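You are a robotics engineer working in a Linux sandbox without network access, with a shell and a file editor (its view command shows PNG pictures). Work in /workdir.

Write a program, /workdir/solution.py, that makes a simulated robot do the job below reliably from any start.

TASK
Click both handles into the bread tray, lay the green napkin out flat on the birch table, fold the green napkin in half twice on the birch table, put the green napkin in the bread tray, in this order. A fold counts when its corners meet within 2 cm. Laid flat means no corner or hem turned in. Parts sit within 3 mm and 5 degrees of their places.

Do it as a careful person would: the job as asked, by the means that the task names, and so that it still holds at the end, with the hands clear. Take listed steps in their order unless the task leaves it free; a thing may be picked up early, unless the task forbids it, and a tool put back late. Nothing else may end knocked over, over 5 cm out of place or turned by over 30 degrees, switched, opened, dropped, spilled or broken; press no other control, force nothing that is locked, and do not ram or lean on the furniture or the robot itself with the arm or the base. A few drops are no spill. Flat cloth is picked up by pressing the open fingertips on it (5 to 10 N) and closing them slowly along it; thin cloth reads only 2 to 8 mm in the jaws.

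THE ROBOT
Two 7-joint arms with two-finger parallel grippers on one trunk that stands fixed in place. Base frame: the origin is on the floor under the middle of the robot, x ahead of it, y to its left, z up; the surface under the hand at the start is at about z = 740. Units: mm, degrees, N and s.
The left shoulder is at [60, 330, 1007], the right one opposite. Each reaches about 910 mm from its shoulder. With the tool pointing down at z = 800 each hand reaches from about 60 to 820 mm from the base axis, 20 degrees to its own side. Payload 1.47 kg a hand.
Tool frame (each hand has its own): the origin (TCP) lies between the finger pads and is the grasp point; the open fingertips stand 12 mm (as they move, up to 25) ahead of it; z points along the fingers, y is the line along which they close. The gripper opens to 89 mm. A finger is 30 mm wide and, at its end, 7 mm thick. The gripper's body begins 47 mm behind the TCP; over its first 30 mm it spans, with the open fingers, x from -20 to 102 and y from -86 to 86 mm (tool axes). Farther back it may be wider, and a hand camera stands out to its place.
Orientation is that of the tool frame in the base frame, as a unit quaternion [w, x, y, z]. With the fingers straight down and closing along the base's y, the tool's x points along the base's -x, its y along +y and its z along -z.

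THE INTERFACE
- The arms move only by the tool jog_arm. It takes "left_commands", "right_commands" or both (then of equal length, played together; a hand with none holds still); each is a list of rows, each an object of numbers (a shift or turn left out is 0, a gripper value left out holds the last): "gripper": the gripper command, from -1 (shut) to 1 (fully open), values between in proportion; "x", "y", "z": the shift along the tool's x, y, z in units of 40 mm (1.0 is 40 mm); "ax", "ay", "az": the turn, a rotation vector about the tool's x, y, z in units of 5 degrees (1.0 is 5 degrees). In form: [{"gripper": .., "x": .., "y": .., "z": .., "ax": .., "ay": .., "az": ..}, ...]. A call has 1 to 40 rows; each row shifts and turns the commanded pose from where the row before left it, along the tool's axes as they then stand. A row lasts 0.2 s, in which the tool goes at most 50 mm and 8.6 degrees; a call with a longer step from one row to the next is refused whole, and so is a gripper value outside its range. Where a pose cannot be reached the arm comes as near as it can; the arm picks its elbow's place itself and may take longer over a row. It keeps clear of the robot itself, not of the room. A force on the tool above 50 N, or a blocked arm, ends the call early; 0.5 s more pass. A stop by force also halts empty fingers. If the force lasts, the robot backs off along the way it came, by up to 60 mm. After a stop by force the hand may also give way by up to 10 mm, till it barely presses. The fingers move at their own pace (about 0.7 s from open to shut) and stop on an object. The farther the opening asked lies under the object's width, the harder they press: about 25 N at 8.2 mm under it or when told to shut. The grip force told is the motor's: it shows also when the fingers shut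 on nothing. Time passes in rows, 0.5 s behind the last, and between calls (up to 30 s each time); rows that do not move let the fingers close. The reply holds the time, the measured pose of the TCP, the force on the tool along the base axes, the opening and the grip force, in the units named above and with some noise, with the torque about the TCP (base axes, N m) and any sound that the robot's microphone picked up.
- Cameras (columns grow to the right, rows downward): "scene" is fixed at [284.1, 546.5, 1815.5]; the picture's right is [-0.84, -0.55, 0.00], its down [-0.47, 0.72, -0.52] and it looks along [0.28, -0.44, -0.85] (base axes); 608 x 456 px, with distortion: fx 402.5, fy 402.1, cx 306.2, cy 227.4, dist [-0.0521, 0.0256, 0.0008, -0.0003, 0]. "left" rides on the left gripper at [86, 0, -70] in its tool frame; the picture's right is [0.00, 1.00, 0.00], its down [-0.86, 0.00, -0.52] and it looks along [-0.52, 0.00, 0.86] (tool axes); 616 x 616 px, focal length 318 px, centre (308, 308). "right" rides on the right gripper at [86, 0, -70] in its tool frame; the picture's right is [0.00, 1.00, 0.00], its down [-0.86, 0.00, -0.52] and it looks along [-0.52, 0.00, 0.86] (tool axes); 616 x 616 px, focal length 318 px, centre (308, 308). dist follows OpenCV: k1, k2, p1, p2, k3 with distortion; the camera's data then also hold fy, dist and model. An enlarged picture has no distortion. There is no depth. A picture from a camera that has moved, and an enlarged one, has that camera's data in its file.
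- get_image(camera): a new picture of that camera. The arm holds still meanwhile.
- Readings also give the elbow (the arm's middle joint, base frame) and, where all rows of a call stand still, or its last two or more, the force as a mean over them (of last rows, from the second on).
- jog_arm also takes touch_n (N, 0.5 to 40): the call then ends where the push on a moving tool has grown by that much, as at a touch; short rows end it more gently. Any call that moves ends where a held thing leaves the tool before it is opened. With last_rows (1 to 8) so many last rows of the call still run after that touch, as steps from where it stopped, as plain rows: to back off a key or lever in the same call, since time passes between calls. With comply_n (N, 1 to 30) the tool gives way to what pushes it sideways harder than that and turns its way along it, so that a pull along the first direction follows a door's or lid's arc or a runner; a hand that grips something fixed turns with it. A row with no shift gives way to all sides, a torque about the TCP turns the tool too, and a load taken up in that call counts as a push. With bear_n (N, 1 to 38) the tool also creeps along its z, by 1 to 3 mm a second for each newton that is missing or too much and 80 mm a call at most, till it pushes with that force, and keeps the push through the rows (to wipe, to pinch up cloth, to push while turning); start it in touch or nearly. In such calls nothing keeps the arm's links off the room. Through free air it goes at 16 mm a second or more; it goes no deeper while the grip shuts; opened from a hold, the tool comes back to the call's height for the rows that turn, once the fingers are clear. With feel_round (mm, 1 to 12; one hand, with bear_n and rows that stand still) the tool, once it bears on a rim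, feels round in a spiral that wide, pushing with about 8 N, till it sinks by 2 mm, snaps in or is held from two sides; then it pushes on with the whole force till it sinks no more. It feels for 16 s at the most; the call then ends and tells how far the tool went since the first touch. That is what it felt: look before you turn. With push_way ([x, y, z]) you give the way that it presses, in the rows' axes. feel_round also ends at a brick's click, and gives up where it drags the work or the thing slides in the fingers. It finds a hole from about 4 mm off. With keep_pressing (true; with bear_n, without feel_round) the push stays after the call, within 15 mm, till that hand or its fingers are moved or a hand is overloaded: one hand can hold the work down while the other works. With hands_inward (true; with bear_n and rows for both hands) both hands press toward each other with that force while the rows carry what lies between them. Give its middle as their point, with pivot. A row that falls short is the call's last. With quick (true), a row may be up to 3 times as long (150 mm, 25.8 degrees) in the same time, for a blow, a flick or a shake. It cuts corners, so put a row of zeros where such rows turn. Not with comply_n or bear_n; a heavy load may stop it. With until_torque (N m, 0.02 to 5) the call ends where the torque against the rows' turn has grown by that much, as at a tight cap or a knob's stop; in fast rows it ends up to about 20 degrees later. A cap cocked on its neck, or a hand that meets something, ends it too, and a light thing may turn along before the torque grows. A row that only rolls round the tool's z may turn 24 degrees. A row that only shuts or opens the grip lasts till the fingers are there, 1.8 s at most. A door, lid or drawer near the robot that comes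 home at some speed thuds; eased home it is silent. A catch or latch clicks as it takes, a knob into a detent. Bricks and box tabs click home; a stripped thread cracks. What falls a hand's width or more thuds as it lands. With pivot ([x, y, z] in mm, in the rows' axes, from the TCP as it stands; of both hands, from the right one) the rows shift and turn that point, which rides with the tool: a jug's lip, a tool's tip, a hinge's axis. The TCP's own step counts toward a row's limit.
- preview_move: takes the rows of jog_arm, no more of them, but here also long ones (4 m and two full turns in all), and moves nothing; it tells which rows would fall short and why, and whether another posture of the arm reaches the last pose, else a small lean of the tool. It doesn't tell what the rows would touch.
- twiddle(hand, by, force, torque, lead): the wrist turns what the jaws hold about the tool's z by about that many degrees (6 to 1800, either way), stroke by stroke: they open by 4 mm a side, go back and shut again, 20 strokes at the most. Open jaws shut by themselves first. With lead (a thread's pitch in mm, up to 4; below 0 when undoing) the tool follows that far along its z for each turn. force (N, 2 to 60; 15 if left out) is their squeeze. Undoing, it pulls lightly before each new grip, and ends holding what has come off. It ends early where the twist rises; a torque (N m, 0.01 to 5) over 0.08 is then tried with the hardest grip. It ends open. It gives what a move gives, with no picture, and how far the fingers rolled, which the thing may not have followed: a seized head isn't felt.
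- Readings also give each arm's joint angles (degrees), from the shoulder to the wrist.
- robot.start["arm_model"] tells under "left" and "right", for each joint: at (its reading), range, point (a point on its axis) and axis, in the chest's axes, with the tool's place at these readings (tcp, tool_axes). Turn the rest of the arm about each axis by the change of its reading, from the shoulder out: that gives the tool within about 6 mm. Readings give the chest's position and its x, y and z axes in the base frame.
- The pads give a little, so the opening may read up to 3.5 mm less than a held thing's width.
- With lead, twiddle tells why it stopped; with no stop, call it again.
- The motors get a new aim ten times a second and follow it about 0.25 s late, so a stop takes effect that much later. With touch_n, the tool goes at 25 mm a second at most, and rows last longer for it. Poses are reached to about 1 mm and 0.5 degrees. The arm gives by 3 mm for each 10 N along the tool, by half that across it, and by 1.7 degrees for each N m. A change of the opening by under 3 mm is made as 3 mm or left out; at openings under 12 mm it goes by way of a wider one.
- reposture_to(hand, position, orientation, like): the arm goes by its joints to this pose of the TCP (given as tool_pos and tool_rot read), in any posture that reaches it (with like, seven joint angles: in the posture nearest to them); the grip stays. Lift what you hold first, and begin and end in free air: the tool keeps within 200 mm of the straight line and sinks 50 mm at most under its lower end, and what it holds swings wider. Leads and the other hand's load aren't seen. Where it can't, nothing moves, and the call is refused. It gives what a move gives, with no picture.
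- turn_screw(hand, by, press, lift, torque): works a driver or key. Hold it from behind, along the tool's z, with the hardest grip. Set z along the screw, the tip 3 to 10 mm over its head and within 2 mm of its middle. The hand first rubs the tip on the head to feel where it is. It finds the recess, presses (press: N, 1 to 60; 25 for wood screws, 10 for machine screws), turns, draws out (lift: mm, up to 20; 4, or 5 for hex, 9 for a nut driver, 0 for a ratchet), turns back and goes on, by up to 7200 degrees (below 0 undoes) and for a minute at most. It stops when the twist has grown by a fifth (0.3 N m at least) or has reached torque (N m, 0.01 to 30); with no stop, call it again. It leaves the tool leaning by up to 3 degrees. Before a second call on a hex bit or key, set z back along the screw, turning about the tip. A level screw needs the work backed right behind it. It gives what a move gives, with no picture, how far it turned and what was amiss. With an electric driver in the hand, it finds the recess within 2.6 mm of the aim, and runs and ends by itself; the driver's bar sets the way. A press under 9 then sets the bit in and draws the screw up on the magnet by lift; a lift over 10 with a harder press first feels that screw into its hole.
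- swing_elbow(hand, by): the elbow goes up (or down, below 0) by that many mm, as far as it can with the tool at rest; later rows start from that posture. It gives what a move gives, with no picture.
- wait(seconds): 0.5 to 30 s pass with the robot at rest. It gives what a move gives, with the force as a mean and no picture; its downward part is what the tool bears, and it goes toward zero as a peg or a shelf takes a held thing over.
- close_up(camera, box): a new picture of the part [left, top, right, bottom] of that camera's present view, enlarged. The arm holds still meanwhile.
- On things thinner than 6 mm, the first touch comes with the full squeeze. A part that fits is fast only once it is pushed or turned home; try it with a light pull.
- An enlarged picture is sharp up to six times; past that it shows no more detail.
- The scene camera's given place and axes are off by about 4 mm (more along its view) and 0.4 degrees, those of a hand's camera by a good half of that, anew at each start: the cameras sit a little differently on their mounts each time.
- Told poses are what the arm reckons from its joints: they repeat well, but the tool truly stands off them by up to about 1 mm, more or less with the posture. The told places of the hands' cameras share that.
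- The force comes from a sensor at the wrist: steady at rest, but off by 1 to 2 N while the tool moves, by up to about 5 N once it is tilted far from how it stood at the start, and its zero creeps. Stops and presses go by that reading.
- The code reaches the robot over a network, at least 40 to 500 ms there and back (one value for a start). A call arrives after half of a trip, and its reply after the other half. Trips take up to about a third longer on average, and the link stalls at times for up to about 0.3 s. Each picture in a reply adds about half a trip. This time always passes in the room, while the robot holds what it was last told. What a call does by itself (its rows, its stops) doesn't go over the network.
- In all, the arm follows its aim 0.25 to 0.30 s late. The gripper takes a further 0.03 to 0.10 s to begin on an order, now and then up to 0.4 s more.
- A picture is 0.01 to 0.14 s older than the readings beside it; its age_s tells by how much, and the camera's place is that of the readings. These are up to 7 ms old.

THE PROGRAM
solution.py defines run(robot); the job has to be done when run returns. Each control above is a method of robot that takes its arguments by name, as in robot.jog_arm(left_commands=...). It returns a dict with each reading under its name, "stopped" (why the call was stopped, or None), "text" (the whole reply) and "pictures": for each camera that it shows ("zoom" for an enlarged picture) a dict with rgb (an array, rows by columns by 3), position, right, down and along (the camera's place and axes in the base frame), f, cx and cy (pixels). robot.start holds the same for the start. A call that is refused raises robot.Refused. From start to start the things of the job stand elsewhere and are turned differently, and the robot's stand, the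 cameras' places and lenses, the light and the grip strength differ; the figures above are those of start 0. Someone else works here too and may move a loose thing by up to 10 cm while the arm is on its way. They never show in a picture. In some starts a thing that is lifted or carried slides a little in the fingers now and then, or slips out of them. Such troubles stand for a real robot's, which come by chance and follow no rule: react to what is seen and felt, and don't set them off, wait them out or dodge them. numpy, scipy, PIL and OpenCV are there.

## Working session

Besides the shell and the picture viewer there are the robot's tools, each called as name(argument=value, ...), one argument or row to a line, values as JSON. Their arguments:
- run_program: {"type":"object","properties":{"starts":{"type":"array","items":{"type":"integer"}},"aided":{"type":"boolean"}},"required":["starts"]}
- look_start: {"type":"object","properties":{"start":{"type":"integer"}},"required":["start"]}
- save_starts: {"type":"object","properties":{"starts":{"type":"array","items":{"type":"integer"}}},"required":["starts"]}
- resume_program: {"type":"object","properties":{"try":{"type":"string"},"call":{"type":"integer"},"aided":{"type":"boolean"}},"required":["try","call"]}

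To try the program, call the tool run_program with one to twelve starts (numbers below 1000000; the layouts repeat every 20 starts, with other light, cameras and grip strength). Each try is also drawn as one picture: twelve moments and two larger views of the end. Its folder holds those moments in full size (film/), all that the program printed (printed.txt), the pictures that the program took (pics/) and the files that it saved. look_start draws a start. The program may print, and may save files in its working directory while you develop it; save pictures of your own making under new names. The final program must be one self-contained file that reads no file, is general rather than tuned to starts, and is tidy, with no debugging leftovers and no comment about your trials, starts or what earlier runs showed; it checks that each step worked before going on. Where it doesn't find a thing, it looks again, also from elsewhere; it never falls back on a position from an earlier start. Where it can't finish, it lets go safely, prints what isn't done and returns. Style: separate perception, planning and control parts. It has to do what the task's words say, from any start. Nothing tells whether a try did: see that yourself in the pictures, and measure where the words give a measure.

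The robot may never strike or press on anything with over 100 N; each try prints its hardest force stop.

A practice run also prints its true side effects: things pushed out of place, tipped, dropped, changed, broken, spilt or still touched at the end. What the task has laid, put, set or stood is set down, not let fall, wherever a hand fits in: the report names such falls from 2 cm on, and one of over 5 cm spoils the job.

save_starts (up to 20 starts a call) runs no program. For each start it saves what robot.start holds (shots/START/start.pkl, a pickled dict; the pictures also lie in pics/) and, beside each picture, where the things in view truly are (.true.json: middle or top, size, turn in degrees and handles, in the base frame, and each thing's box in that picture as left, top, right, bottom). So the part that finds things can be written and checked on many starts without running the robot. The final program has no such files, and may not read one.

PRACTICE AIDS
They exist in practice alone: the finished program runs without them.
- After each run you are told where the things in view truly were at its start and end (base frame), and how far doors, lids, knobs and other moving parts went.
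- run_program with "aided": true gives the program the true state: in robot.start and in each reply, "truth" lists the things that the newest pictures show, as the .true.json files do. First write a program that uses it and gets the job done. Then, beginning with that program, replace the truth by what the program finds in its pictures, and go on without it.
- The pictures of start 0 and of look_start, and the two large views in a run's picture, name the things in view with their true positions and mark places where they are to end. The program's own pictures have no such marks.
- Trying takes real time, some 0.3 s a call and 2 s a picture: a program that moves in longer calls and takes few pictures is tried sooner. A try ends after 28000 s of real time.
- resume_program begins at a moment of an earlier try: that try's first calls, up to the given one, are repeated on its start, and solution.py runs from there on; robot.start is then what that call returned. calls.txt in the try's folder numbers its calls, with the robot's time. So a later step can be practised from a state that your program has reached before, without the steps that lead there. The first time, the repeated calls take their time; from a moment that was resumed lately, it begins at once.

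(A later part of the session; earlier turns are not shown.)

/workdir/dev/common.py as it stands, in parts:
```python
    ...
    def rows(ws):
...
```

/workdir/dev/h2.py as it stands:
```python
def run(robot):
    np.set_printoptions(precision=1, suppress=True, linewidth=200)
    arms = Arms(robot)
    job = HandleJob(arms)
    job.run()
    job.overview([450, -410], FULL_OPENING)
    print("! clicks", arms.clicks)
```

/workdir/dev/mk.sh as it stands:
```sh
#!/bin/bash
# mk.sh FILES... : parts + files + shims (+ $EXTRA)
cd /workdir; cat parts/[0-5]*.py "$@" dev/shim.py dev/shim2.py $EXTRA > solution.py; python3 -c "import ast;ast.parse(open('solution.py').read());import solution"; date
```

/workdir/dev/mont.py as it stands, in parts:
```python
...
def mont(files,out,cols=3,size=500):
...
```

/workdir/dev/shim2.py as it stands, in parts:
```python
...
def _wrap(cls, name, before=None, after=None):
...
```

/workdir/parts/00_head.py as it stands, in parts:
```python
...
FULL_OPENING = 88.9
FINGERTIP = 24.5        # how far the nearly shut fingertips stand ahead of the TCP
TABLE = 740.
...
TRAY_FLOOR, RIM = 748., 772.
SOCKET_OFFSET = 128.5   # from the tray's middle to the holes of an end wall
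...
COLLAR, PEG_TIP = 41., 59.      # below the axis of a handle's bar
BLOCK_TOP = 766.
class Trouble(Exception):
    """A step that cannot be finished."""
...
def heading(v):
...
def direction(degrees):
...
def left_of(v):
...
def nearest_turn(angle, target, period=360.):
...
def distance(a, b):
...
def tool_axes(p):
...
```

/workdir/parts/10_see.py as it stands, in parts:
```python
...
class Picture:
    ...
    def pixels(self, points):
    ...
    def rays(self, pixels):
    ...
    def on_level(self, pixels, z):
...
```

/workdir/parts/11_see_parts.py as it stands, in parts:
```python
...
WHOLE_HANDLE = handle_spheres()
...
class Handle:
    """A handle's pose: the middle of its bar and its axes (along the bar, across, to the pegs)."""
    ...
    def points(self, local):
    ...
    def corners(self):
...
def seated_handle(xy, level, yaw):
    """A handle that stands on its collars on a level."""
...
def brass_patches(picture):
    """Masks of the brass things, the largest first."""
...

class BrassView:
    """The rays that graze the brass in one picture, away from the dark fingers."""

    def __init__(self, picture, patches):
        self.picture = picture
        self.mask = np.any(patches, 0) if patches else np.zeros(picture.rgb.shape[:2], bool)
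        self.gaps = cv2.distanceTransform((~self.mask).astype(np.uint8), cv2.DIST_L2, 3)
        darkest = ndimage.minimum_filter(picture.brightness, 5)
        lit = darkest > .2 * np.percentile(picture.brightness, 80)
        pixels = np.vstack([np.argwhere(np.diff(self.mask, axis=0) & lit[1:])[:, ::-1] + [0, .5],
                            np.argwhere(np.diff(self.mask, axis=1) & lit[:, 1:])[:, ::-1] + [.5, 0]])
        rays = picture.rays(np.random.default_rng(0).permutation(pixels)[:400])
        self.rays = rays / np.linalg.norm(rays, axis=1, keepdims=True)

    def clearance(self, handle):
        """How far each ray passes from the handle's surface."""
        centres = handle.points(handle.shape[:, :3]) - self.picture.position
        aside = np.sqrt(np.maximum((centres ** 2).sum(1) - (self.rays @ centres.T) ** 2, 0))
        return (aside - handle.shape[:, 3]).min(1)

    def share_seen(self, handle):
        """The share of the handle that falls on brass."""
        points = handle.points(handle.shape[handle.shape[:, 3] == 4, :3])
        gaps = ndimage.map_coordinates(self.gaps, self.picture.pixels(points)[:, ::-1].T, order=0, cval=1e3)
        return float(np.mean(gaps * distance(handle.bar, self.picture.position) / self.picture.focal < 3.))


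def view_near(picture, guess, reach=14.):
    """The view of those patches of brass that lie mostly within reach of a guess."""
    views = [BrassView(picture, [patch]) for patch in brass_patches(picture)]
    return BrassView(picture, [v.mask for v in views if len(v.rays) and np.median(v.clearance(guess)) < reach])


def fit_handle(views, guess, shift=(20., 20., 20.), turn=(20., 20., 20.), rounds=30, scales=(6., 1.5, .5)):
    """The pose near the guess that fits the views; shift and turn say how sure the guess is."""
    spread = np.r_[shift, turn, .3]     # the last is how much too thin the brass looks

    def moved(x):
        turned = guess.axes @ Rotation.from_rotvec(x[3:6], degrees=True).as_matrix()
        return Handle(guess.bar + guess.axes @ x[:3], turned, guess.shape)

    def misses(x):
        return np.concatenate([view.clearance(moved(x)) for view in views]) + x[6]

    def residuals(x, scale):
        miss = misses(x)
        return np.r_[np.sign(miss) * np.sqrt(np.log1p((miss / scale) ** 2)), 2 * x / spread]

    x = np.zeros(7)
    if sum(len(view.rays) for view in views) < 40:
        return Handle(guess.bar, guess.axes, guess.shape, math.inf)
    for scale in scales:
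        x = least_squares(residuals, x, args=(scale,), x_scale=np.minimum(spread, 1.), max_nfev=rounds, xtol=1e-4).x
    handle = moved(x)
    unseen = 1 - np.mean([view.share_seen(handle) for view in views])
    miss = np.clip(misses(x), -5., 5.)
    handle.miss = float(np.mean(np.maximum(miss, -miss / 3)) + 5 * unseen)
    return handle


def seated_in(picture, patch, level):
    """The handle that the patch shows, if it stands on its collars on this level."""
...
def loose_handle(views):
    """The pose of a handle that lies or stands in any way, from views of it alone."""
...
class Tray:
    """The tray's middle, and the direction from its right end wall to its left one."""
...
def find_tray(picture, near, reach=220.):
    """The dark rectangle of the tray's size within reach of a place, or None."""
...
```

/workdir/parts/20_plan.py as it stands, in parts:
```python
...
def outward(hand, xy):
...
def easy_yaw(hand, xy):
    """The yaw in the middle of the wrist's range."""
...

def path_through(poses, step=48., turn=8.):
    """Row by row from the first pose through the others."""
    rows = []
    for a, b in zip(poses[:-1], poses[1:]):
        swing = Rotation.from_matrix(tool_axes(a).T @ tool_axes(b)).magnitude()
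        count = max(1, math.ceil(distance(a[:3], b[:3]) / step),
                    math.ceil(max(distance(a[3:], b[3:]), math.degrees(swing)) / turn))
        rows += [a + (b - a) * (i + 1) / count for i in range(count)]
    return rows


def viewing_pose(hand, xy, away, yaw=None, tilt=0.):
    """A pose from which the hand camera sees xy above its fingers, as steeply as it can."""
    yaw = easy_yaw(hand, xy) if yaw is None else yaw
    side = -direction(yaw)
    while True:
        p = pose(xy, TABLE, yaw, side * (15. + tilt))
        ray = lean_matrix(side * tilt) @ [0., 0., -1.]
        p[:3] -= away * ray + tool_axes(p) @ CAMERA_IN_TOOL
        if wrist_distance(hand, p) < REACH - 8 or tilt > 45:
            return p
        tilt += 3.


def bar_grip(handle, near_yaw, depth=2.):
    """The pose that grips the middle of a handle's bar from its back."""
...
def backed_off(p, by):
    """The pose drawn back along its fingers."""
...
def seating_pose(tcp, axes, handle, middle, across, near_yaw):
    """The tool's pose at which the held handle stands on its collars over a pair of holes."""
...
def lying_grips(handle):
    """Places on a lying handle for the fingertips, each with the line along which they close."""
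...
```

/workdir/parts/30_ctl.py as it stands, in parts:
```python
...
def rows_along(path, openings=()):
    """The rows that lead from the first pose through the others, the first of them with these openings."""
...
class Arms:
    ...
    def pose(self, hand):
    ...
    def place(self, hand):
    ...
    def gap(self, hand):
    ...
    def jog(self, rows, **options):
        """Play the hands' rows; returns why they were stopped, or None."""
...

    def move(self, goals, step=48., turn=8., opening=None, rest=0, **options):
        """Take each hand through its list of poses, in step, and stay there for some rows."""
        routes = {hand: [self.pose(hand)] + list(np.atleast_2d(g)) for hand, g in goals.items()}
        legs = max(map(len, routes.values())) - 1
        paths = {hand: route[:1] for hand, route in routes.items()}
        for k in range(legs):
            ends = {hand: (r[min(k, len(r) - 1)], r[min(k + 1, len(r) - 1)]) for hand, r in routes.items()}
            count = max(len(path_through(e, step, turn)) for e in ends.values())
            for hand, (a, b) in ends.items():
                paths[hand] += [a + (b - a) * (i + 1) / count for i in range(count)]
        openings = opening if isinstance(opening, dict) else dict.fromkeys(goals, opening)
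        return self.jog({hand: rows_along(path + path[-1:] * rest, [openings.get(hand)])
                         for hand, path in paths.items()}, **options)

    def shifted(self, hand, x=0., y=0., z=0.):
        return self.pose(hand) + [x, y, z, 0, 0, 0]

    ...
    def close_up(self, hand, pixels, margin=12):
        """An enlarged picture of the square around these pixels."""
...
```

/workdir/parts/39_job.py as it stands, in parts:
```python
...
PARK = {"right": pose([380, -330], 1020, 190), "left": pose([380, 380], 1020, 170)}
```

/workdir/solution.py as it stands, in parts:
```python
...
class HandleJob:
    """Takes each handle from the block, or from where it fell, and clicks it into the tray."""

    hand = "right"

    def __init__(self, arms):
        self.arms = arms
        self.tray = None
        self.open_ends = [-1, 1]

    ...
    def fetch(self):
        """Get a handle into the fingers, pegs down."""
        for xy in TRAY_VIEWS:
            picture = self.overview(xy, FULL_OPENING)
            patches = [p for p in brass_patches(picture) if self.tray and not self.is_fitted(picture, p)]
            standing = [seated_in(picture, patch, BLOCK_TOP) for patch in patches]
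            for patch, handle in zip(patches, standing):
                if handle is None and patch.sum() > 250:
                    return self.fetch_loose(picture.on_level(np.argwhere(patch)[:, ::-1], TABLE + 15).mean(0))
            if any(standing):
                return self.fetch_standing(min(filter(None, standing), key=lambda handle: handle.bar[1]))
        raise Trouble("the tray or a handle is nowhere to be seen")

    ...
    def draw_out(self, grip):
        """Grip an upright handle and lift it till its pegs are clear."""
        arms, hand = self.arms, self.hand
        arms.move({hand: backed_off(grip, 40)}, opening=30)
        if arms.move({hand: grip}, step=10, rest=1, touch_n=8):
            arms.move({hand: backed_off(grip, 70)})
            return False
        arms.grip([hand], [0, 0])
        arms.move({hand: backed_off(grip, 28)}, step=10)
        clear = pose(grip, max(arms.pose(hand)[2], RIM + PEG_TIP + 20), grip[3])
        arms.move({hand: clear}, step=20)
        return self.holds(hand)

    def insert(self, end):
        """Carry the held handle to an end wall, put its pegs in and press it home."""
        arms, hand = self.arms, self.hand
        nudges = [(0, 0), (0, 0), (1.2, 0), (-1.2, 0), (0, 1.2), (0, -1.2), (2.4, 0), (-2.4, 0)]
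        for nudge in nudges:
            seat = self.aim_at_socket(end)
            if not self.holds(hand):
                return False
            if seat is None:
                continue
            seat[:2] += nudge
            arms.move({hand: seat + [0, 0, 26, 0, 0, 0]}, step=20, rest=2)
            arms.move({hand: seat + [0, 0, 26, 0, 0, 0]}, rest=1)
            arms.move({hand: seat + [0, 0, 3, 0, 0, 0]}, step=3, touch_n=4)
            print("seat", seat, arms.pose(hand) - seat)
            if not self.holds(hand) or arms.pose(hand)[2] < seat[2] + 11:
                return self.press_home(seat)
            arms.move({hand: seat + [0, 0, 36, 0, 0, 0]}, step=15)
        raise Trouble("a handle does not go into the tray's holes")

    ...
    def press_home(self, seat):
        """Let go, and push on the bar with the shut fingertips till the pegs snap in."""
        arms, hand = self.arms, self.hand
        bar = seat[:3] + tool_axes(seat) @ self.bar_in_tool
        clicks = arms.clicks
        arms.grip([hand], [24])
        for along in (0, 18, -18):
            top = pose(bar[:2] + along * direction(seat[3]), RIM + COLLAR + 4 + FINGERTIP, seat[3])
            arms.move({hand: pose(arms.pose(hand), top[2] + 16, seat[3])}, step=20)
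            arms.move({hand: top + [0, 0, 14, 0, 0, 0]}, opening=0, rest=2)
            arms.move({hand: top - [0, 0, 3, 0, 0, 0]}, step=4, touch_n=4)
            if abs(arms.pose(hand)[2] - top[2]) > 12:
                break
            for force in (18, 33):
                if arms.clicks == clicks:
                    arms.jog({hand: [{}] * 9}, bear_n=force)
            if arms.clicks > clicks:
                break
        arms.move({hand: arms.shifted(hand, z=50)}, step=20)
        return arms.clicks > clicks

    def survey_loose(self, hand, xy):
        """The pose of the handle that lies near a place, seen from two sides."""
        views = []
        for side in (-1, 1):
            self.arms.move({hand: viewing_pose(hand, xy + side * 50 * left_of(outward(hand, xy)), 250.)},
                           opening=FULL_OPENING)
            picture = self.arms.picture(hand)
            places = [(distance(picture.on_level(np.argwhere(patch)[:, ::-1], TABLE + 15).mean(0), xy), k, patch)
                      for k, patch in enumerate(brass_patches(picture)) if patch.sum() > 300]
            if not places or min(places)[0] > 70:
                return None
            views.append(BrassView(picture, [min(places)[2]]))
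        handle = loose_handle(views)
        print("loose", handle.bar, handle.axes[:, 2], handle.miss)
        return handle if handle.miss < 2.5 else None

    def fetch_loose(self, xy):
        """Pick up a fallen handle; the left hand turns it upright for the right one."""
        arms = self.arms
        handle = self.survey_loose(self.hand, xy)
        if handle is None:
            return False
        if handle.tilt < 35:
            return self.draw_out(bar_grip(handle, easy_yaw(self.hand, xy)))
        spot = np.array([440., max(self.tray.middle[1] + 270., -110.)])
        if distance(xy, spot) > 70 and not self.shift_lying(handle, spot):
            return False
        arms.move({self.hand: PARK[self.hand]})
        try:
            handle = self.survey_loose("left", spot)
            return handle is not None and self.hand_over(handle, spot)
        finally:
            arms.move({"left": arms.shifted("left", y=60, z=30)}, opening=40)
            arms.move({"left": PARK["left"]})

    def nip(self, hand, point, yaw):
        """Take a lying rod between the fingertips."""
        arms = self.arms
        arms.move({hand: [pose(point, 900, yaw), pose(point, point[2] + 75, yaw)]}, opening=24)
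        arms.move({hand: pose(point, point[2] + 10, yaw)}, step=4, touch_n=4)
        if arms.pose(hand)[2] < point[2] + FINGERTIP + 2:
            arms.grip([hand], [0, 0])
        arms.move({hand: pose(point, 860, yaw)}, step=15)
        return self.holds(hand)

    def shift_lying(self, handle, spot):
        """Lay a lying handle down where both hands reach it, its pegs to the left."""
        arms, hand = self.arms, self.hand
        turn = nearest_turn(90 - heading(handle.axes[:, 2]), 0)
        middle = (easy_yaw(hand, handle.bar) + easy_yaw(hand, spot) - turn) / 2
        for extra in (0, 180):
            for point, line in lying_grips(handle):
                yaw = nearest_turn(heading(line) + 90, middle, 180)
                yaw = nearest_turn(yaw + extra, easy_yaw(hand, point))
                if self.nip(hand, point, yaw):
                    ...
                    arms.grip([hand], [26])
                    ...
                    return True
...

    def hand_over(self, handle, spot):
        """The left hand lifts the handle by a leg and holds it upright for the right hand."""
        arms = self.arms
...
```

```bash
cd /workdir && python3 - <<'E'
p='parts/11_see_parts.py'; s=open(p).read()
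old=s[s.index('def view_near'):s.index('def fit_handle')]
new='''def view_near(picture, guess, reach=14.):
    """The view of the brass that lies within reach of a guess."""
    views = [BrassView(picture, [patch]) for patch in brass_patches(picture)]
    view = BrassView(picture, [v.mask for v in views if len(v.rays) and np.mean(v.clearance(guess) < reach) > .25])
    view.rays = view.rays[view.clearance(guess) < reach]
    return view


'''
s=s.replace(old,new)
open(p,'w').write(s)

p='parts/30_ctl.py'; s=open(p).read()
old=s[s.index('    def move(self'):s.index('    def shifted')]
new='''    def move(self, goals, step=48., turn=8., opening=None, rest=0, **options):
        """Take each hand through its list of poses, in step, and stay there for some rows."""
        paths = paths_in_step({hand: [self.pose(hand), *np.atleast_2d(g)] for hand, g in goals.items()}, step, turn)
        openings = opening if isinstance(opening, dict) else dict.fromkeys(goals, opening)
        for _ in range(3):
            stopped = self.jog({hand: rows_along(path + path[-1:] * rest, [openings.get(hand)])
                                for hand, path in paths.items()}, **options)
            if not stopped or "left the tool" not in stopped or min(map(self.gap, goals)) < .8:
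                break
            paths = remaining(paths, {hand: self.pose(hand) for hand in goals}, step, turn)
        return stopped

'''
s=s.replace(old,new)
open(p,'w').write(s)

p='parts/20_plan.py'; s=open(p).read()
old=s[s.index('def path_through'):s.index('def viewing_pose')]
new='''def rows_needed(a, b, step, turn):
    swing = math.degrees(Rotation.from_matrix(tool_axes(a).T @ tool_axes(b)).magnitude())
    return max(1, math.ceil(distance(a[:3], b[:3]) / step), math.ceil(max(distance(a[3:], b[3:]), swing) / turn))


def paths_in_step(routes, step, turn):
    """Each hand's poses row by row along its route, all of them passing their stops together."""
    paths = {hand: route[:1] for hand, route in routes.items()}
    for k in range(max(map(len, routes.values())) - 1):
        legs = {hand: (r[min(k, len(r) - 1)], r[min(k + 1, len(r) - 1)]) for hand, r in routes.items()}
        count = max(rows_needed(a, b, step, turn) for a, b in legs.values())
        for hand, (a, b) in legs.items():
            paths[hand] += [a + (b - a) * (i + 1) / count for i in range(count)]
    return paths


def remaining(paths, poses, step, turn):
    """What is left of the paths for hands that were stopped at these poses."""
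    misses = sum(np.linalg.norm(np.array(path) - poses[hand], axis=1) for hand, path in paths.items())
    following = min(np.argmin(misses) + 1, len(misses) - 1)
    return paths_in_step({hand: [poses[hand], *path[following:]] for hand, path in paths.items()}, step, turn)


'''
s=s.replace(old,new)
open(p,'w').write(s)
E
cat > parts/40_handles.py <<'E'
TRAY_VIEWS = [(480., -410.), (430., -520.), (430., -280.), (520., -680.), (560., -120.), (680., -410.)]
NUDGES = [(0, 0), (0, 0), (-1.2, 0), (1.2, 0), (0, 1.2), (0, -1.2), (-2.4, 0), (2.4, 0)]


class HandleJob:
    """Takes each handle from the block, or from where it fell, and clicks it into the tray."""

    hand = "right"

    def __init__(self, arms):
        self.arms = arms
        self.tray = None
        self.open_ends = [-1, 1]

    def run(self):
        for _ in range(12):
            if self.fetch() and self.insert(self.open_ends[0]):
                self.open_ends.pop(0)
            if not self.open_ends:
                return
        raise Trouble("a handle does not click in")

    def overview(self, xy, opening=None):
        self.arms.move({self.hand: viewing_pose(self.hand, xy, 460., 180.)}, opening=opening)
        picture = self.arms.picture(self.hand)
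        self.tray = find_tray(picture, xy) or self.tray
        return picture

    def holds(self, hand):
        return 3. < self.arms.gap(hand) < 14.

    def is_fitted(self, picture, patch):
        middle = patch_place(picture, patch, RIM + 30)
        return any(distance(middle, self.tray.socket(end)) < 30 for end in (-1, 1) if end not in self.open_ends)

    def fetch(self):
        """Get a handle into the fingers, pegs down."""
        for xy in TRAY_VIEWS:
            picture = self.overview(xy, FULL_OPENING)
            patches = [p for p in brass_patches(picture) if self.tray and not self.is_fitted(picture, p)]
            standing = [seated_in(picture, patch, BLOCK_TOP) for patch in patches]
            for patch, handle in zip(patches, standing):
                if handle is None and patch.sum() > 250:
                    return self.fetch_loose(patch_place(picture, patch, TABLE + 15))
            if any(standing):
                return self.fetch_standing(min(filter(None, standing), key=lambda handle: handle.bar[1]))
        raise Trouble("the tray or a handle is nowhere to be seen")

    def fetch_standing(self, handle):
        """Have a close look at a handle in the block, and draw it out."""
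        arms, hand = self.arms, self.hand
        grip = bar_grip(handle, easy_yaw(hand, handle.bar) - 60)
        arms.move({hand: grip + [*45 * left_of(direction(grip[3])), 75, 0, 0, 0]}, opening=60)
        handle = fit_handle([view_near(arms.picture(hand), handle, 10.)], handle, (20, 20, 3), (2, 2, 10),
                            scales=(2., .5))
        upright = seated_handle(handle.bar, BLOCK_TOP, heading(handle.axes[:, 0]))
        return handle.miss < .8 and self.draw_out(bar_grip(upright, grip[3]))

    def take_bar(self, grip):
        """Shut the fingers on the bar of an upright handle."""
        arms, hand = self.arms, self.hand
        arms.move({hand: backed_off(grip, 40)}, opening=30)
        if arms.move({hand: grip}, step=10, rest=1, touch_n=8):
            arms.move({hand: backed_off(grip, 70)})
            return False
        arms.grip([hand], [0, 0])
        return True

    def draw_out(self, grip):
        """Grip an upright handle and lift it till its pegs are clear."""
        arms, hand = self.arms, self.hand
        if not self.take_bar(grip):
            return False
        arms.move({hand: backed_off(grip, 28)}, step=10)
        arms.move({hand: pose(grip, max(arms.pose(hand)[2], RIM + PEG_TIP + 22), grip[3])}, step=20)
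        return self.holds(hand)

    def insert(self, end):
        """Carry the held handle to an end wall, put its pegs in and press it home."""
        arms, hand = self.arms, self.hand
        for nudge in NUDGES:
            seat, bar = self.aim_at_socket(end)
            if not self.holds(hand):
                return False
            if seat is None:
                continue
            clicks, seat = arms.clicks, seat + [*nudge, 0, 0, 0, 0]
            arms.move({hand: seat + [0, 0, 26, 0, 0, 0]}, step=20, rest=2)
            arms.move({hand: seat + [0, 0, 26, 0, 0, 0]}, rest=1)
            arms.move({hand: seat + [0, 0, 3, 0, 0, 0]}, step=3, touch_n=4)
            if not self.holds(hand) or arms.pose(hand)[2] < seat[2] + 11:
                return self.press_home(bar, seat[3], clicks)
            arms.move({hand: seat + [0, 0, 36, 0, 0, 0]}, step=15)
        self.lay_down(hand, self.spare_spot(), arms.pose(hand)[3], 25.)
        return False

    def aim_at_socket(self, end):
        """Look at the held handle and the holes together; gives the seating pose and the bar's place in it."""
        arms, hand = self.arms, self.hand
        across = -left_of(self.tray.along)
        beside = self.tray.socket(end) - 35 * end * self.tray.along - 12 * across
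        height = max(RIM + PEG_TIP + 26, min(arms.pose(hand)[2], 890))
        look = pose(beside, height, nearest_turn(heading(across), 180, 180))
        arms.move({hand: [pose(arms.pose(hand), height, arms.pose(hand)[3]), look]}, step=36, rest=2)
        if not self.holds(hand):
            return None, None
        tcp, axes = arms.place(hand), arms.axes(hand)
        holes = [[*(self.tray.socket(end) + side * 70 * across), RIM] for side in (1, -1)]
        wanted = arms.picture(hand).pixels([*Handle(tcp, axes, WHOLE_HANDLE).corners(), *holes])
        picture = arms.close_up(hand, wanted, 25)
        handle, socket = held_handle(picture, tcp, axes), find_socket(picture, self.tray.socket(end), across)
        if socket is None:
            self.overview(self.tray.middle + [90, 0])
            return None, None
        middle, across = socket
        self.tray = Tray(middle[:2] - end * SOCKET_OFFSET * left_of(across), left_of(across))
        if handle.miss > 1.:
            return None, None
        return seating_pose(tcp, axes, handle, middle, across, look[3]), middle[:2]

    def press_home(self, bar, yaw, clicks):
        """Let go, and push on the bar with the shut fingertips till the pegs snap in."""
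        arms, hand = self.arms, self.hand
        arms.grip([hand], [24])
        for along in (0, 18, -18):
            top = pose(bar + along * direction(yaw), RIM + COLLAR + 4 + FINGERTIP, yaw)
            arms.move({hand: pose(arms.pose(hand), top[2] + 16, yaw)}, step=20)
            arms.move({hand: top + [0, 0, 14, 0, 0, 0]}, opening=0, rest=2)
            arms.move({hand: top - [0, 0, 3, 0, 0, 0]}, step=4, touch_n=4)
            stands = abs(arms.pose(hand)[2] - top[2]) < 12
            for force in (18, 33):
                if stands and arms.clicks == clicks:
                    arms.jog({hand: [{}] * 9}, bear_n=force)
            if arms.clicks > clicks or not stands:
                break
        arms.move({hand: arms.shifted(hand, z=50)}, step=20)
        return arms.clicks > clicks or stands and self.is_fast(pose(bar, RIM + COLLAR, yaw))

    def is_fast(self, grip):
        """Try a handle in the tray with a light pull."""
        arms, hand = self.arms, self.hand
        if not self.take_bar(grip):
            return False
        held = arms.pose(hand)
        fast = self.holds(hand) and arms.move({hand: backed_off(held, 8)}, step=1.5, touch_n=2.) and self.holds(hand)
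        arms.move({hand: held}, step=3)
        arms.grip([hand], [30])
        arms.move({hand: backed_off(held, 70)})
        return bool(fast)

    def spare_spot(self):
        """A place on the table, beside the tray, that both hands reach."""
        return np.array([440., max(self.tray.middle[1] + 270., -110.)])

    def lay_down(self, hand, spot, yaw, lean=0.):
        """Lower the held handle till it touches the table, and let go."""
        arms = self.arms
        slant = lean * left_of(direction(yaw))
        arms.move({hand: [pose(spot, max(arms.pose(hand)[2], 860), yaw), pose(spot, 830, yaw, slant)]}, step=30, turn=6)
        arms.move({hand: pose(spot, 760, yaw, slant)}, step=4, touch_n=3)
        arms.grip([hand], [26])
        arms.move({hand: backed_off(arms.pose(hand), 90)})

    def survey_loose(self, hand, xy):
        """The pose of the handle that lies near a place, seen from two sides."""
        views = []
        for side in (-1, 1):
            self.arms.move({hand: viewing_pose(hand, xy + side * 50 * left_of(outward(hand, xy)), 250.)},
                           opening=FULL_OPENING)
            picture = self.arms.picture(hand)
            places = [(distance(patch_place(picture, patch, TABLE + 15), xy), k, patch)
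                      for k, patch in enumerate(brass_patches(picture)) if patch.sum() > 300]
            if not places or min(places)[0] > 70:
                return None
            views.append(BrassView(picture, [min(places)[2]]))
        handle = loose_handle(views)
        return handle if handle.miss < 2.5 else None

    def fetch_loose(self, xy):
        """Pick up a fallen handle; the left hand turns it upright for the right one."""
        arms, spot = self.arms, self.spare_spot()
        handle = self.survey_loose(self.hand, xy)
        if handle is None:
            return False
        if handle.tilt < 35:
            return self.draw_out(bar_grip(handle, easy_yaw(self.hand, xy)))
        if distance(xy, spot) > 70 and not self.shift_lying(handle, spot):
            return False
        arms.move({self.hand: PARK[self.hand]})
        handle = self.survey_loose("left", spot)
        taken = handle is not None and self.hand_over(handle, spot)
        arms.move({"left": arms.shifted("left", y=60, z=30)}, opening=40)
        arms.move({"left": PARK["left"]})
        return taken

    def nip(self, hand, point, yaw):
        """Take a lying rod between the fingertips."""
        arms = self.arms
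        arms.move({hand: [pose(point, 900, yaw), pose(point, point[2] + 75, yaw)]}, opening=24)
        arms.move({hand: pose(point, point[2] + 10, yaw)}, step=4, touch_n=4)
        if arms.pose(hand)[2] < point[2] + FINGERTIP + 2:
            arms.grip([hand], [0, 0])
        arms.move({hand: pose(point, 860, yaw)}, step=15)
        return self.holds(hand)

    def shift_lying(self, handle, spot):
        """Lay a lying handle down where both hands reach it, its pegs to the left."""
        hand = self.hand
        turn, easy = nearest_turn(90 - heading(handle.axes[:, 2]), 0), easy_yaw(hand, spot)
        middle = (easy_yaw(hand, handle.bar) + easy - turn) / 2
        for extra in (0, 180):
            for point, line in lying_grips(handle):
                yaw = nearest_turn(nearest_turn(heading(line) + 90, middle, 180) + extra, easy_yaw(hand, point))
                if self.nip(hand, point, yaw):
                    self.lay_down(hand, spot, np.clip(yaw + turn, easy - 150, easy + 150))
                    return True
        return False

    def hand_over(self, handle, spot):
        """The left hand lifts the handle by a leg and holds it upright for the right hand."""
        arms, hand = self.arms, self.hand
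        yaw = nearest_turn(heading(handle.axes[:, 2]) + 180, easy_yaw("left", spot))
        point, _ = max(lying_grips(handle)[1:], key=lambda grip: (handle.bar - grip[0])[:2] @ left_of(direction(yaw)))
        if not self.nip("left", point, yaw):
            return False
        lying = arms.axes("left")
        arms.move({"left": [pose(spot, 930, 270), pose(spot, 940, 270, (0, -90))]}, step=30, turn=6)
        swing = arms.axes("left") @ lying.T
        guess = Handle(arms.place("left") + swing @ (handle.bar - point - [0, 0, 20]), swing @ handle.axes, WHOLE_HANDLE)
        above = pose(guess.bar[:2] + [0, -45], guess.bar[2] + 85, 180)
        arms.move({hand: [pose([380, -250], above[2], 180), above]}, opening=60)
        if not self.holds("left"):
            return False
        handle = fit_handle([view_near(arms.picture(hand), guess, 20.)], guess, (10, 10, 10), (15, 15, 15))
        grip = bar_grip(handle, 180., -4.)
        arms.move({hand: backed_off(grip, 45)}, opening=26)
        arms.move({hand: grip}, step=8, rest=1, touch_n=5)
        arms.grip([hand], [0, 0])
        if not self.holds(hand):
            arms.move({hand: backed_off(grip, 60)}, opening=26)
            arms.move({hand: PARK[hand]})
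            self.lay_down("left", spot, 270)
            return False
        arms.grip(["left"], [26])
        arms.move({"left": backed_off(arms.pose("left"), 50)}, step=20)
        return True


E
python3 - <<'E'
p='/workdir/parts/11_see_parts.py'; s=open(p).read()
s=s.replace('''class BrassView:''','''def patch_place(picture, patch, level):
    return picture.on_level(np.argwhere(patch)[:, ::-1], level).mean(0)


class BrassView:''')
open(p,'w').write(s)
E
cat > dev/shim3.py <<'E'
def _h(h): return None if h is None else "bar %s tilt %.1f miss %.2f" % (h.bar.round(1), h.tilt, h.miss)
_held = held_handle
def held_handle(picture, tcp, axes):
    h = _held(picture, tcp, axes); print("> held", (axes.T @ (h.bar - tcp)).round(1), "tip", (axes.T @ (h.points([0, 0, 59]) - tcp)).round(1), "miss %.2f" % h.miss); return h
_fs = find_socket
def find_socket(*a):
    r = _fs(*a); print("> socket", r and r[0].round(1)); return r
for _n in ("fetch_standing", "fetch_loose", "insert", "press_home", "is_fast", "hand_over", "lay_down"):
    _wrap(HandleJob, _n, after=lambda self, r, *a, _n=_n, **k: print("> did", _n, r, "t=%d" % self.arms.reading["time"]))
E
sed -i 's#dev/shim2.py \$EXTRA#dev/shim2.py dev/shim3.py $EXTRA#' dev/mk.sh; bash dev/mk.sh dev/h2.py; grep -n "path_through" parts/*.py
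```

```text
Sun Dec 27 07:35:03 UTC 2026
```

run_program(
  starts=[0,2,4,5,6,8,10,11,14,17,18,19],
)

```text
start 0: the program ran to its end; ended at 73 s after 44 calls; force stops 0; side effects: none; picture: runs/039_start0/film.png
truly, at the start (base frame, mm): bread tray middle [411.0, -391.0, 756.0], turned -92.0 degrees; brass handle middle [626.0, -457.0, 779.0], turned 175.0 degrees; brass handle middle [636.0, -337.0, 779.0], turned 175.0 degrees; green napkin middle [487.0, 274.0, 763.0], its own corners [[402.0, 223.0, 741.0], [449.0, 339.0, 741.0], [429.0, 309.0, 795.0], [592.0, 179.0, 741.0]], 22% lying open; bread tray top [411.0, -391.0, 748.0], turned -92.0 degrees; handle block middle [631.0, -397.0, 753.0], turned -95.0 degrees
truly, at the end (base frame, mm): bread tray middle [411.0, -392.0, 756.0], turned -92.0 degrees; brass handle middle [407.0, -520.0, 785.0], turned -92.0 degrees; brass handle middle [416.0, -263.0, 785.0], turned -92.0 degrees; green napkin middle [487.0, 274.0, 763.0], its own corners [[402.0, 223.0, 741.0], [449.0, 339.0, 741.0], [429.0, 309.0, 795.0], [592.0, 179.0, 741.0]], 22% lying open; birch table top [646.0, -330.0, 740.0], turned -90.0 degrees; bread tray top [411.0, -392.0, 748.0], turned -92.0 degrees; handle block middle [631.0, -397.0, 753.0], turned -95.0 degrees
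real 116 s; ! clicks 2

start 2: the program ran to its end; ended at 88 s after 51 calls; force stops 0; side effects: none; picture: runs/039_start2/film.png
truly, at the start (base frame, mm): bread tray middle [408.0, -388.0, 756.0], turned -95.0 degrees; brass handle middle [631.0, -459.0, 779.0], turned -175.0 degrees; brass handle middle [620.0, -339.0, 779.0], turned -175.0 degrees; green napkin middle [501.0, 321.0, 761.0], its own corners [[408.0, 286.0, 741.0], [465.0, 387.0, 741.0], [472.0, 339.0, 752.0], [552.0, 218.0, 741.0]], 21% lying open; birch table top [646.0, -330.0, 740.0], turned -90.0 degrees; bread tray top [408.0, -388.0, 748.0], turned -95.0 degrees
truly, at the end (base frame, mm): bread tray middle [409.0, -388.0, 756.0], turned -95.0 degrees; brass handle middle [398.0, -516.0, 785.0], turned -95.0 degrees; brass handle middle [420.0, -260.0, 785.0], turned -95.0 degrees; green napkin middle [501.0, 321.0, 761.0], its own corners [[408.0, 286.0, 741.0], [465.0, 387.0, 741.0], [472.0, 339.0, 752.0], [552.0, 218.0, 741.0]], 21% lying open; birch table top [646.0, -330.0, 740.0], turned -90.0 degrees; bread tray top [409.0, -388.0, 748.0], turned -95.0 degrees; handle block middle [626.0, -399.0, 753.0], turned -85.0 degrees
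real 136 s; ! clicks 2

start 4: the program ran to its end; ended at 87 s after 48 calls; force stops 0; side effects: none; picture: runs/039_start4/film.png
truly, at the start (base frame, mm): bread tray middle [387.0, -450.0, 756.0], turned -91.0 degrees; brass handle middle [566.0, -495.0, 779.0], turned -180.0 degrees; brass handle middle [566.0, -375.0, 779.0], turned -180.0 degrees; green napkin middle [505.0, 253.0, 759.0], its own corners [[422.0, 191.0, 741.0], [448.0, 275.0, 740.0], [449.0, 277.0, 776.0], [655.0, 212.0, 741.0]], 26% lying open; birch table top [596.0, -380.0, 740.0], turned -90.0 degrees; bread tray top [387.0, -450.0, 748.0], turned -91.0 degrees; handle block middle [566.0, -435.0, 753.0], turned -90.0 degrees
truly, at the end (base frame, mm): bread tray middle [388.0, -450.0, 756.0], turned -91.0 degrees; brass handle middle [386.0, -578.0, 785.0], turned -91.0 degrees; brass handle middle [389.0, -321.0, 785.0], turned -91.0 degrees; green napkin middle [505.0, 253.0, 759.0], its own corners [[422.0, 191.0, 741.0], [448.0, 275.0, 740.0], [449.0, 277.0, 776.0], [655.0, 212.0, 741.0]], 26% lying open; birch table top [596.0, -380.0, 740.0], turned -90.0 degrees; bread tray top [388.0, -450.0, 748.0], turned -91.0 degrees; handle block middle [566.0, -435.0, 753.0], turned -90.0 degrees
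real 131 s; ! clicks 2

start 5: the program ran to its end; ended at 69 s after 44 calls; force stops 0; side effects: none; picture: runs/039_start5/film.png
truly, at the start (base frame, mm): bread tray middle [371.0, -448.0, 756.0], turned -88.0 degrees; brass handle middle [566.0, -495.0, 779.0], turned -180.0 degrees; brass handle middle [566.0, -375.0, 779.0], turned -180.0 degrees; green napkin middle [489.0, 204.0, 760.0], its own corners [[395.0, 158.0, 741.0], [465.0, 267.0, 741.0], [457.0, 260.0, 755.0], [620.0, 93.0, 741.0]], 26% lying open; birch table top [596.0, -380.0, 740.0], turned -90.0 degrees; bread tray top [371.0, -448.0, 748.0], turned -88.0 degrees
truly, at the end (base frame, mm): bread tray middle [372.0, -448.0, 756.0], turned -88.0 degrees; brass handle middle [377.0, -576.0, 785.0], turned -88.0 degrees; brass handle middle [366.0, -319.0, 785.0], turned -87.0 degrees; green napkin middle [489.0, 204.0, 760.0], its own corners [[395.0, 158.0, 741.0], [465.0, 267.0, 741.0], [457.0, 260.0, 755.0], [620.0, 93.0, 741.0]], 26% lying open; birch table top [596.0, -380.0, 740.0], turned -90.0 degrees; bread tray top [372.0, -448.0, 748.0], turned -88.0 degrees; handle block middle [566.0, -435.0, 753.0], turned -90.0 degrees
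real 115 s; ! clicks 2

start 6: the program ran to its end; ended at 75 s after 44 calls; force stops 0; side effects: none; picture: runs/039_start6/film.png
truly, at the start (base frame, mm): bread tray middle [365.0, -438.0, 756.0], turned -87.0 degrees; brass handle middle [558.0, -503.0, 779.0], turned -179.0 degrees; brass handle middle [555.0, -383.0, 779.0], turned -179.0 degrees; green napkin middle [496.0, 260.0, 759.0], its own corners [[384.0, 226.0, 741.0], [466.0, 333.0, 742.0], [448.0, 347.0, 757.0], [534.0, 135.0, 741.0]], 22% lying open; birch table top [596.0, -380.0, 740.0], turned -90.0 degrees; bread tray top [365.0, -438.0, 748.0], turned -87.0 degrees; handle block middle [557.0, -443.0, 753.0], turned -89.0 degrees
truly, at the end (base frame, mm): bread tray middle [366.0, -438.0, 756.0], turned -87.0 degrees; brass handle middle [373.0, -567.0, 785.0], turned -87.0 degrees; brass handle middle [359.0, -310.0, 785.0], turned -87.0 degrees; green napkin middle [496.0, 260.0, 759.0], its own corners [[384.0, 226.0, 741.0], [466.0, 333.0, 742.0], [448.0, 347.0, 757.0], [534.0, 135.0, 741.0]], 22% lying open; birch table top [596.0, -380.0, 740.0], turned -90.0 degrees; bread tray top [366.0, -438.0, 748.0], turned -87.0 degrees; handle block middle [557.0, -442.0, 753.0], turned -89.0 degrees
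real 123 s; ! clicks 2

start 8: the program ran to its end; ended at 82 s after 44 calls; force stops 0; side effects: none; picture: runs/039_start8/film.png
truly, at the start (base frame, mm): bread tray middle [389.0, -426.0, 756.0], turned -91.0 degrees; brass handle middle [587.0, -496.0, 779.0], turned -176.0 degrees; brass handle middle [579.0, -376.0, 779.0], turned -176.0 degrees; green napkin middle [499.0, 232.0, 759.0], its own corners [[411.0, 167.0, 741.0], [447.0, 289.0, 741.0], [435.0, 319.0, 771.0], [658.0, 167.0, 741.0]], 30% lying open; birch table top [596.0, -380.0, 740.0], turned -90.0 degrees; bread tray top [389.0, -426.0, 748.0], turned -91.0 degrees; handle block middle [583.0, -436.0, 753.0], turned -86.0 degrees
truly, at the end (base frame, mm): bread tray middle [389.0, -426.0, 756.0], turned -91.0 degrees; brass handle middle [387.0, -555.0, 785.0], turned -91.0 degrees; brass handle middle [392.0, -298.0, 785.0], turned -91.0 degrees; green napkin middle [499.0, 232.0, 759.0], its own corners [[411.0, 167.0, 741.0], [447.0, 289.0, 741.0], [435.0, 319.0, 771.0], [658.0, 167.0, 741.0]], 30% lying open; birch table top [596.0, -380.0, 740.0], turned -90.0 degrees; bread tray top [389.0, -426.0, 748.0], turned -91.0 degrees; handle block middle [583.0, -436.0, 753.0], turned -86.0 degrees
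real 121 s; ! clicks 2

start 10: the program ran to its end; ended at 75 s after 44 calls; force stops 0; side effects: none; picture: runs/039_start10/film.png
truly, at the start (base frame, mm): bread tray middle [424.0, -365.0, 756.0], turned -86.0 degrees; brass handle middle [641.0, -438.0, 779.0], turned -174.0 degrees; brass handle middle [629.0, -319.0, 779.0], turned -174.0 degrees; green napkin middle [582.0, 310.0, 760.0], its own corners [[475.0, 271.0, 741.0], [555.0, 379.0, 743.0], [578.0, 362.0, 757.0], [695.0, 193.0, 741.0]], 27% lying open; birch table top [646.0, -330.0, 740.0], turned -90.0 degrees; bread tray top [424.0, -365.0, 748.0], turned -86.0 degrees; handle block middle [635.0, -379.0, 753.0], turned -84.0 degrees
truly, at the end (base frame, mm): bread tray middle [425.0, -365.0, 756.0], turned -86.0 degrees; brass handle middle [435.0, -494.0, 785.0], turned -86.0 degrees; brass handle middle [415.0, -237.0, 785.0], turned -85.0 degrees; green napkin middle [582.0, 310.0, 760.0], its own corners [[475.0, 271.0, 741.0], [555.0, 379.0, 743.0], [578.0, 362.0, 757.0], [695.0, 193.0, 741.0]], 27% lying open; birch table top [646.0, -330.0, 740.0], turned -90.0 degrees; bread tray top [425.0, -365.0, 748.0], turned -86.0 degrees; handle block middle [634.0, -378.0, 753.0], turned -84.0 degrees
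real 112 s; ! clicks 2

start 11: the program ran to its end; ended at 69 s after 44 calls; force stops 0; side effects: none; picture: runs/039_start11/film.png
truly, at the start (base frame, mm): bread tray middle [415.0, -474.0, 756.0], turned -84.0 degrees; brass handle middle [611.0, -550.0, 779.0], turned -177.0 degrees; brass handle middle [606.0, -431.0, 779.0], turned -177.0 degrees; green napkin middle [498.0, 195.0, 760.0], its own corners [[391.0, 143.0, 741.0], [434.0, 225.0, 741.0], [470.0, 243.0, 762.0], [642.0, 115.0, 741.0]], 29% lying open; birch table top [646.0, -430.0, 740.0], turned -90.0 degrees; bread tray top [415.0, -474.0, 748.0], turned -84.0 degrees
truly, at the end (base frame, mm): bread tray middle [415.0, -474.0, 756.0], turned -83.0 degrees; brass handle middle [430.0, -602.0, 785.0], turned -83.0 degrees; brass handle middle [401.0, -347.0, 785.0], turned -83.0 degrees; green napkin middle [498.0, 195.0, 760.0], its own corners [[391.0, 143.0, 741.0], [434.0, 225.0, 741.0], [470.0, 243.0, 762.0], [642.0, 115.0, 741.0]], 29% lying open; birch table top [646.0, -430.0, 740.0], turned -90.0 degrees; bread tray top [415.0, -474.0, 748.0], turned -83.0 degrees; handle block middle [609.0, -491.0, 753.0], turned -88.0 degrees
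real 106 s; ! clicks 2

start 14: the program ran to its end; ended at 78 s after 44 calls; force stops 0; side effects: none; picture: runs/039_start14/film.png
truly, at the start (base frame, mm): bread tray middle [388.0, -451.0, 756.0], turned -92.0 degrees; brass handle middle [576.0, -509.0, 779.0], turned 172.0 degrees; brass handle middle [592.0, -390.0, 779.0], turned 172.0 degrees; green napkin middle [507.0, 203.0, 761.0], its own corners [[405.0, 138.0, 741.0], [476.0, 267.0, 742.0], [487.0, 270.0, 783.0], [585.0, 99.0, 741.0]], 27% lying open; birch table top [596.0, -380.0, 740.0], turned -90.0 degrees; bread tray top [388.0, -451.0, 748.0], turned -92.0 degrees; handle block middle [584.0, -450.0, 753.0], turned -98.0 degrees
truly, at the end (base frame, mm): bread tray middle [388.0, -451.0, 756.0], turned -92.0 degrees; brass handle middle [383.0, -579.0, 785.0], turned -92.0 degrees; brass handle middle [393.0, -323.0, 785.0], turned -93.0 degrees; green napkin middle [507.0, 203.0, 761.0], its own corners [[405.0, 138.0, 741.0], [476.0, 267.0, 742.0], [487.0, 270.0, 783.0], [585.0, 99.0, 741.0]], 27% lying open; birch table top [596.0, -380.0, 740.0], turned -90.0 degrees; bread tray top [388.0, -451.0, 748.0], turned -92.0 degrees; handle block middle [584.0, -450.0, 753.0], turned -98.0 degrees
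real 123 s; ! clicks 2

start 17: the program ran to its end; ended at 70 s after 44 calls; force stops 0; side effects: none; picture: runs/039_start17/film.png
truly, at the start (base frame, mm): bread tray middle [361.0, -442.0, 756.0], turned -99.0 degrees; brass handle middle [556.0, -507.0, 779.0], turned 179.0 degrees; brass handle middle [558.0, -387.0, 779.0], turned 179.0 degrees; green napkin middle [505.0, 249.0, 759.0], its own corners [[420.0, 162.0, 741.0], [450.0, 301.0, 742.0], [489.0, 298.0, 769.0], [650.0, 170.0, 741.0]], 31% lying open; birch table top [596.0, -380.0, 740.0], turned -90.0 degrees; bread tray top [361.0, -442.0, 748.0], turned -99.0 degrees; handle block middle [557.0, -447.0, 753.0], turned -91.0 degrees
truly, at the end (base frame, mm): bread tray middle [361.0, -442.0, 756.0], turned -99.0 degrees; brass handle middle [342.0, -569.0, 785.0], turned -99.0 degrees; brass handle middle [381.0, -315.0, 785.0], turned -99.0 degrees; green napkin middle [505.0, 249.0, 759.0], its own corners [[420.0, 162.0, 741.0], [450.0, 301.0, 742.0], [489.0, 298.0, 769.0], [650.0, 170.0, 741.0]], 31% lying open; birch table top [596.0, -380.0, 740.0], turned -90.0 degrees; bread tray top [361.0, -442.0, 748.0], turned -99.0 degrees; handle block middle [557.0, -447.0, 753.0], turned -91.0 degrees
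real 109 s; ! clicks 2

start 18: the program ran to its end; ended at 68 s after 44 calls; force stops 0; side effects: none; picture: runs/039_start18/film.png
truly, at the start (base frame, mm): bread tray middle [364.0, -324.0, 756.0], turned -97.0 degrees; brass handle middle [571.0, -401.0, 779.0], turned -175.0 degrees; brass handle middle [560.0, -282.0, 779.0], turned -175.0 degrees; green napkin middle [512.0, 380.0, 760.0], its own corners [[423.0, 340.0, 741.0], [460.0, 446.0, 741.0], [473.0, 418.0, 768.0], [614.0, 276.0, 741.0]], 22% lying open; birch table top [596.0, -280.0, 740.0], turned -90.0 degrees; bread tray top [364.0, -324.0, 748.0], turned -97.0 degrees; handle block middle [566.0, -342.0, 753.0], turned -85.0 degrees
truly, at the end (base frame, mm): bread tray middle [365.0, -324.0, 756.0], turned -97.0 degrees; brass handle middle [349.0, -452.0, 785.0], turned -97.0 degrees; brass handle middle [381.0, -197.0, 785.0], turned -97.0 degrees; green napkin middle [512.0, 380.0, 760.0], its own corners [[423.0, 340.0, 741.0], [460.0, 446.0, 741.0], [473.0, 418.0, 768.0], [614.0, 276.0, 741.0]], 22% lying open; birch table top [596.0, -280.0, 740.0], turned -90.0 degrees; bread tray top [365.0, -324.0, 748.0], turned -97.0 degrees; handle block middle [566.0, -342.0, 753.0], turned -85.0 degrees
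real 113 s; ! clicks 2

start 19: the program ran to its end; ended at 76 s after 46 calls; force stops 0; side effects: none; picture: runs/039_start19/film.png
truly, at the start (base frame, mm): bread tray middle [417.0, -389.0, 756.0], turned -97.0 degrees; brass handle middle [621.0, -461.0, 779.0], turned 175.0 degrees; brass handle middle [631.0, -342.0, 779.0], turned 175.0 degrees; green napkin middle [526.0, 321.0, 759.0], its own corners [[419.0, 288.0, 741.0], [490.0, 393.0, 741.0], [490.0, 378.0, 756.0], [661.0, 205.0, 741.0]], 26% lying open; bread tray top [417.0, -389.0, 748.0], turned -97.0 degrees
truly, at the end (base frame, mm): bread tray middle [417.0, -389.0, 756.0], turned -97.0 degrees; brass handle middle [433.0, -261.0, 785.0], turned -97.0 degrees; brass handle middle [401.0, -516.0, 785.0], turned 83.0 degrees; green napkin middle [526.0, 321.0, 759.0], its own corners [[419.0, 288.0, 741.0], [490.0, 393.0, 741.0], [490.0, 378.0, 756.0], [661.0, 205.0, 741.0]], 26% lying open; birch table top [646.0, -330.0, 740.0], turned -90.0 degrees; bread tray top [417.0, -389.0, 748.0], turned -97.0 degrees; handle block middle [626.0, -401.0, 753.0], turned -95.0 degrees
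real 118 s; ! clicks 2
```

```bash
cd /workdir && for s in 2 4 19; do echo == $s; grep "^>\|stopped.*left" runs/039_start$s/log.txt | cut -c1-150; done; grep -h "^> held" runs/039_*/log.txt | awk '{print}' | head -30
```

```text
== 2
> did fetch_standing True t=18
> held [-2.2  0.3  6.4] tip [-1.1 -0.1 65.4] miss 0.32
> socket [ 397.3 -516.4  767.2]
> held [-1.8  0.3  6.4] tip [-1.2 -0.3 65.4] miss 0.29
> socket [ 397.4 -516.5  767.1]
> did press_home True t=48
> did insert True t=48
> did fetch_standing True t=63
> held [-1.  -0.1  5.2] tip [-0.8 -1.5 64.2] miss 0.13
> socket [ 418.8 -260.6  766.9]
> did press_home True t=84
> did insert True t=84
== 4
> did fetch_standing False t=9
> did fetch_standing True t=27
> held [-0.7  0.1  4.5] tip [ 0.1 -0.4 63.5] miss 0.13
> socket [ 383.8 -578.3  768.1]
> did press_home True t=48
> did insert True t=48
> did fetch_standing True t=63
> held [-1.2  0.4  4.9] tip [-0.6  1.4 63.9] miss 0.11
> socket [ 386.6 -321.4  768.1]
> did press_home True t=84
> did insert True t=84
== 19
> did fetch_loose True t=24
> held [-3.4  0.2  0.9] tip [-1.3 -0.3 59.8] miss 0.16
> socket [ 401.5 -516.1  770.8]
> did press_home True t=42
> did insert True t=42
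> did fetch_standing True t=55
> held [-0.2  0.1  2.3] tip [-0.1  0.6 61.3] miss 0.12
> socket [ 433.2 -260.8  770.7]
> did press_home True t=73
> did insert True t=73
> held [ 0.1 -0.   3. ] tip [-0.5  0.5 62. ] miss 0.13
> held [-1.4  0.2  8.3] tip [-0.9  3.6 67.2] miss 0.12
> held [-1.  -0.   0.8] tip [-0.7  0.2 59.8] miss 0.27
> held [-0.6  0.2  0.3] tip [-0.3  0.  59.3] miss 0.13
> held [-0.7  0.7  3.8] tip [-0.2 -1.3 62.7] miss 0.22
> held [-2.   0.4  3.5] tip [-1.6 -1.9 62.4] miss 0.15
> held [-1.3 -0.5  7.4] tip [ 0.2  0.6 66.3] miss 0.19
> held [-1.9 -0.3 13.7] tip [-2.6  0.5 72.7] miss 0.10
> held [-0.3  0.2  5.4] tip [ 0.8 -0.6 64.4] miss 0.29
> held [-1.9  0.4  4.2] tip [-1.1  0.5 63.2] miss 0.13
> held [-2.3 -0.2 -0.8] tip [-1.6  1.2 58.1] miss 0.17
> held [ 0.  -0.1 -2.3] tip [ 0.8  0.4 56.7] miss 0.15
> held [-3.4  0.2  0.9] tip [-1.3 -0.3 59.8] miss 0.16
> held [-0.2  0.1  2.3] tip [-0.1  0.6 61.3] miss 0.12
> held [-2.2  0.3  6.4] tip [-1.1 -0.1 65.4] miss 0.32
> held [-1.8  0.3  6.4] tip [-1.2 -0.3 65.4] miss 0.29
> held [-1.  -0.1  5.2] tip [-0.8 -1.5 64.2] miss 0.13
> held [-0.7  0.1  4.5] tip [ 0.1 -0.4 63.5] miss 0.13
> held [-1.2  0.4  4.9] tip [-0.6  1.4 63.9] miss 0.11
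> held [-1.2  0.3 -3.9] tip [-0.2 -0.4 55.1] miss 0.33
> held [-1.7 -0.1 -3.1] tip [-0.8 -0.6 55.9] miss 0.20
> held [-2.   0.3  0.7] tip [-1.2  0.  59.7] miss 0.26
> held [-0.4 -0.4  1. ] tip [ 0.5  0.8 60. ] miss 0.14
> held [-1.7 -0.4  2. ] tip [-0.5 -1.8 60.9] miss 0.28
> held [-1.9 -0.3  1.8] tip [-1.  -1.9 60.8] miss 0.15
```

```bash
cd /workdir && ls runs/039_start4/pics | head; head -8 runs/039_start4/log.txt | cut -c1-200; python3 - <<'E'
import sys; sys.path.insert(0,'dev'); from mont import mont
import glob
fs=sorted(glob.glob('runs/039_start4/pics/*right.png'))[:5]+sorted(glob.glob('runs/039_start19/pics/*right.png'))[:2]
print(fs); mont(fs,'tmp/m.png',4,450)
E
```

```text
000_left.json
000_left.png
000_right.json
000_right.png
000_scene.json
000_scene.png
003_right.json
003_right.png
005_right.json
005_right.png
    #1 t=5.4 jog_arm  | r [415.0, -410.8, 1109.8, 179.7, 15.1, 0.2] F[-0.3, 0.0, -0.1] M[-0.02, -0.06, 0.0] g88.7/0
    #3 t=9.6 jog_arm  | r [518.8, -494.1, 879.4, 90.2, -0.2, 0.3] F[-0.5, 0.0, -0.1] M[0.01, -0.04, 0.01] g60.0/0
> did fetch_standing False t=9
    #5 t=13.4 jog_arm  | r [414.4, -411.0, 1109.4, 180.3, 15.4, 0.0] F[0.0, 0.3, -0.1] M[-0.05, -0.01, 0.0] g88.7/0
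    #7 t=17.7 jog_arm  | r [517.5, -493.2, 878.9, 90.2, -0.9, -0.1] F[0.2, 0.2, 0.2] M[-0.03, 0.02, 0.01] g60.0/0
    #9 t=19.6 jog_arm  | r [566.8, -492.0, 844.8, 90.2, -0.1, 0.1] F[0.1, 0.1, 0.2] M[-0.02, 0.02, 0.01] g29.9/0
    #10 t=22.3 jog_arm {'touch_n': 8} | r [566.1, -492.1, 805.1, 89.7, 0.0, 0.2] F[0.1, 0.1, 0.0] M[-0.02, 0.01, 0.01] g29.9/0
    #11 t=23.9 jog_arm  | r [566.2, -492.0, 805.3, 89.7, 0.0, 0.2] F[0.2, 0.2, 0.1] M[-0.02, 0.02, 0.03] g7.5/28
['runs/039_start4/pics/000_right.png', 'runs/039_start4/pics/003_right.png', 'runs/039_start4/pics/005_right.png', 'runs/039_start4/pics/008_right.png', 'runs/039_start4/pics/010_right.png', 'runs/039_start19/pics/000_right.png', 'runs/039_start19/pics/003_right.png']
```

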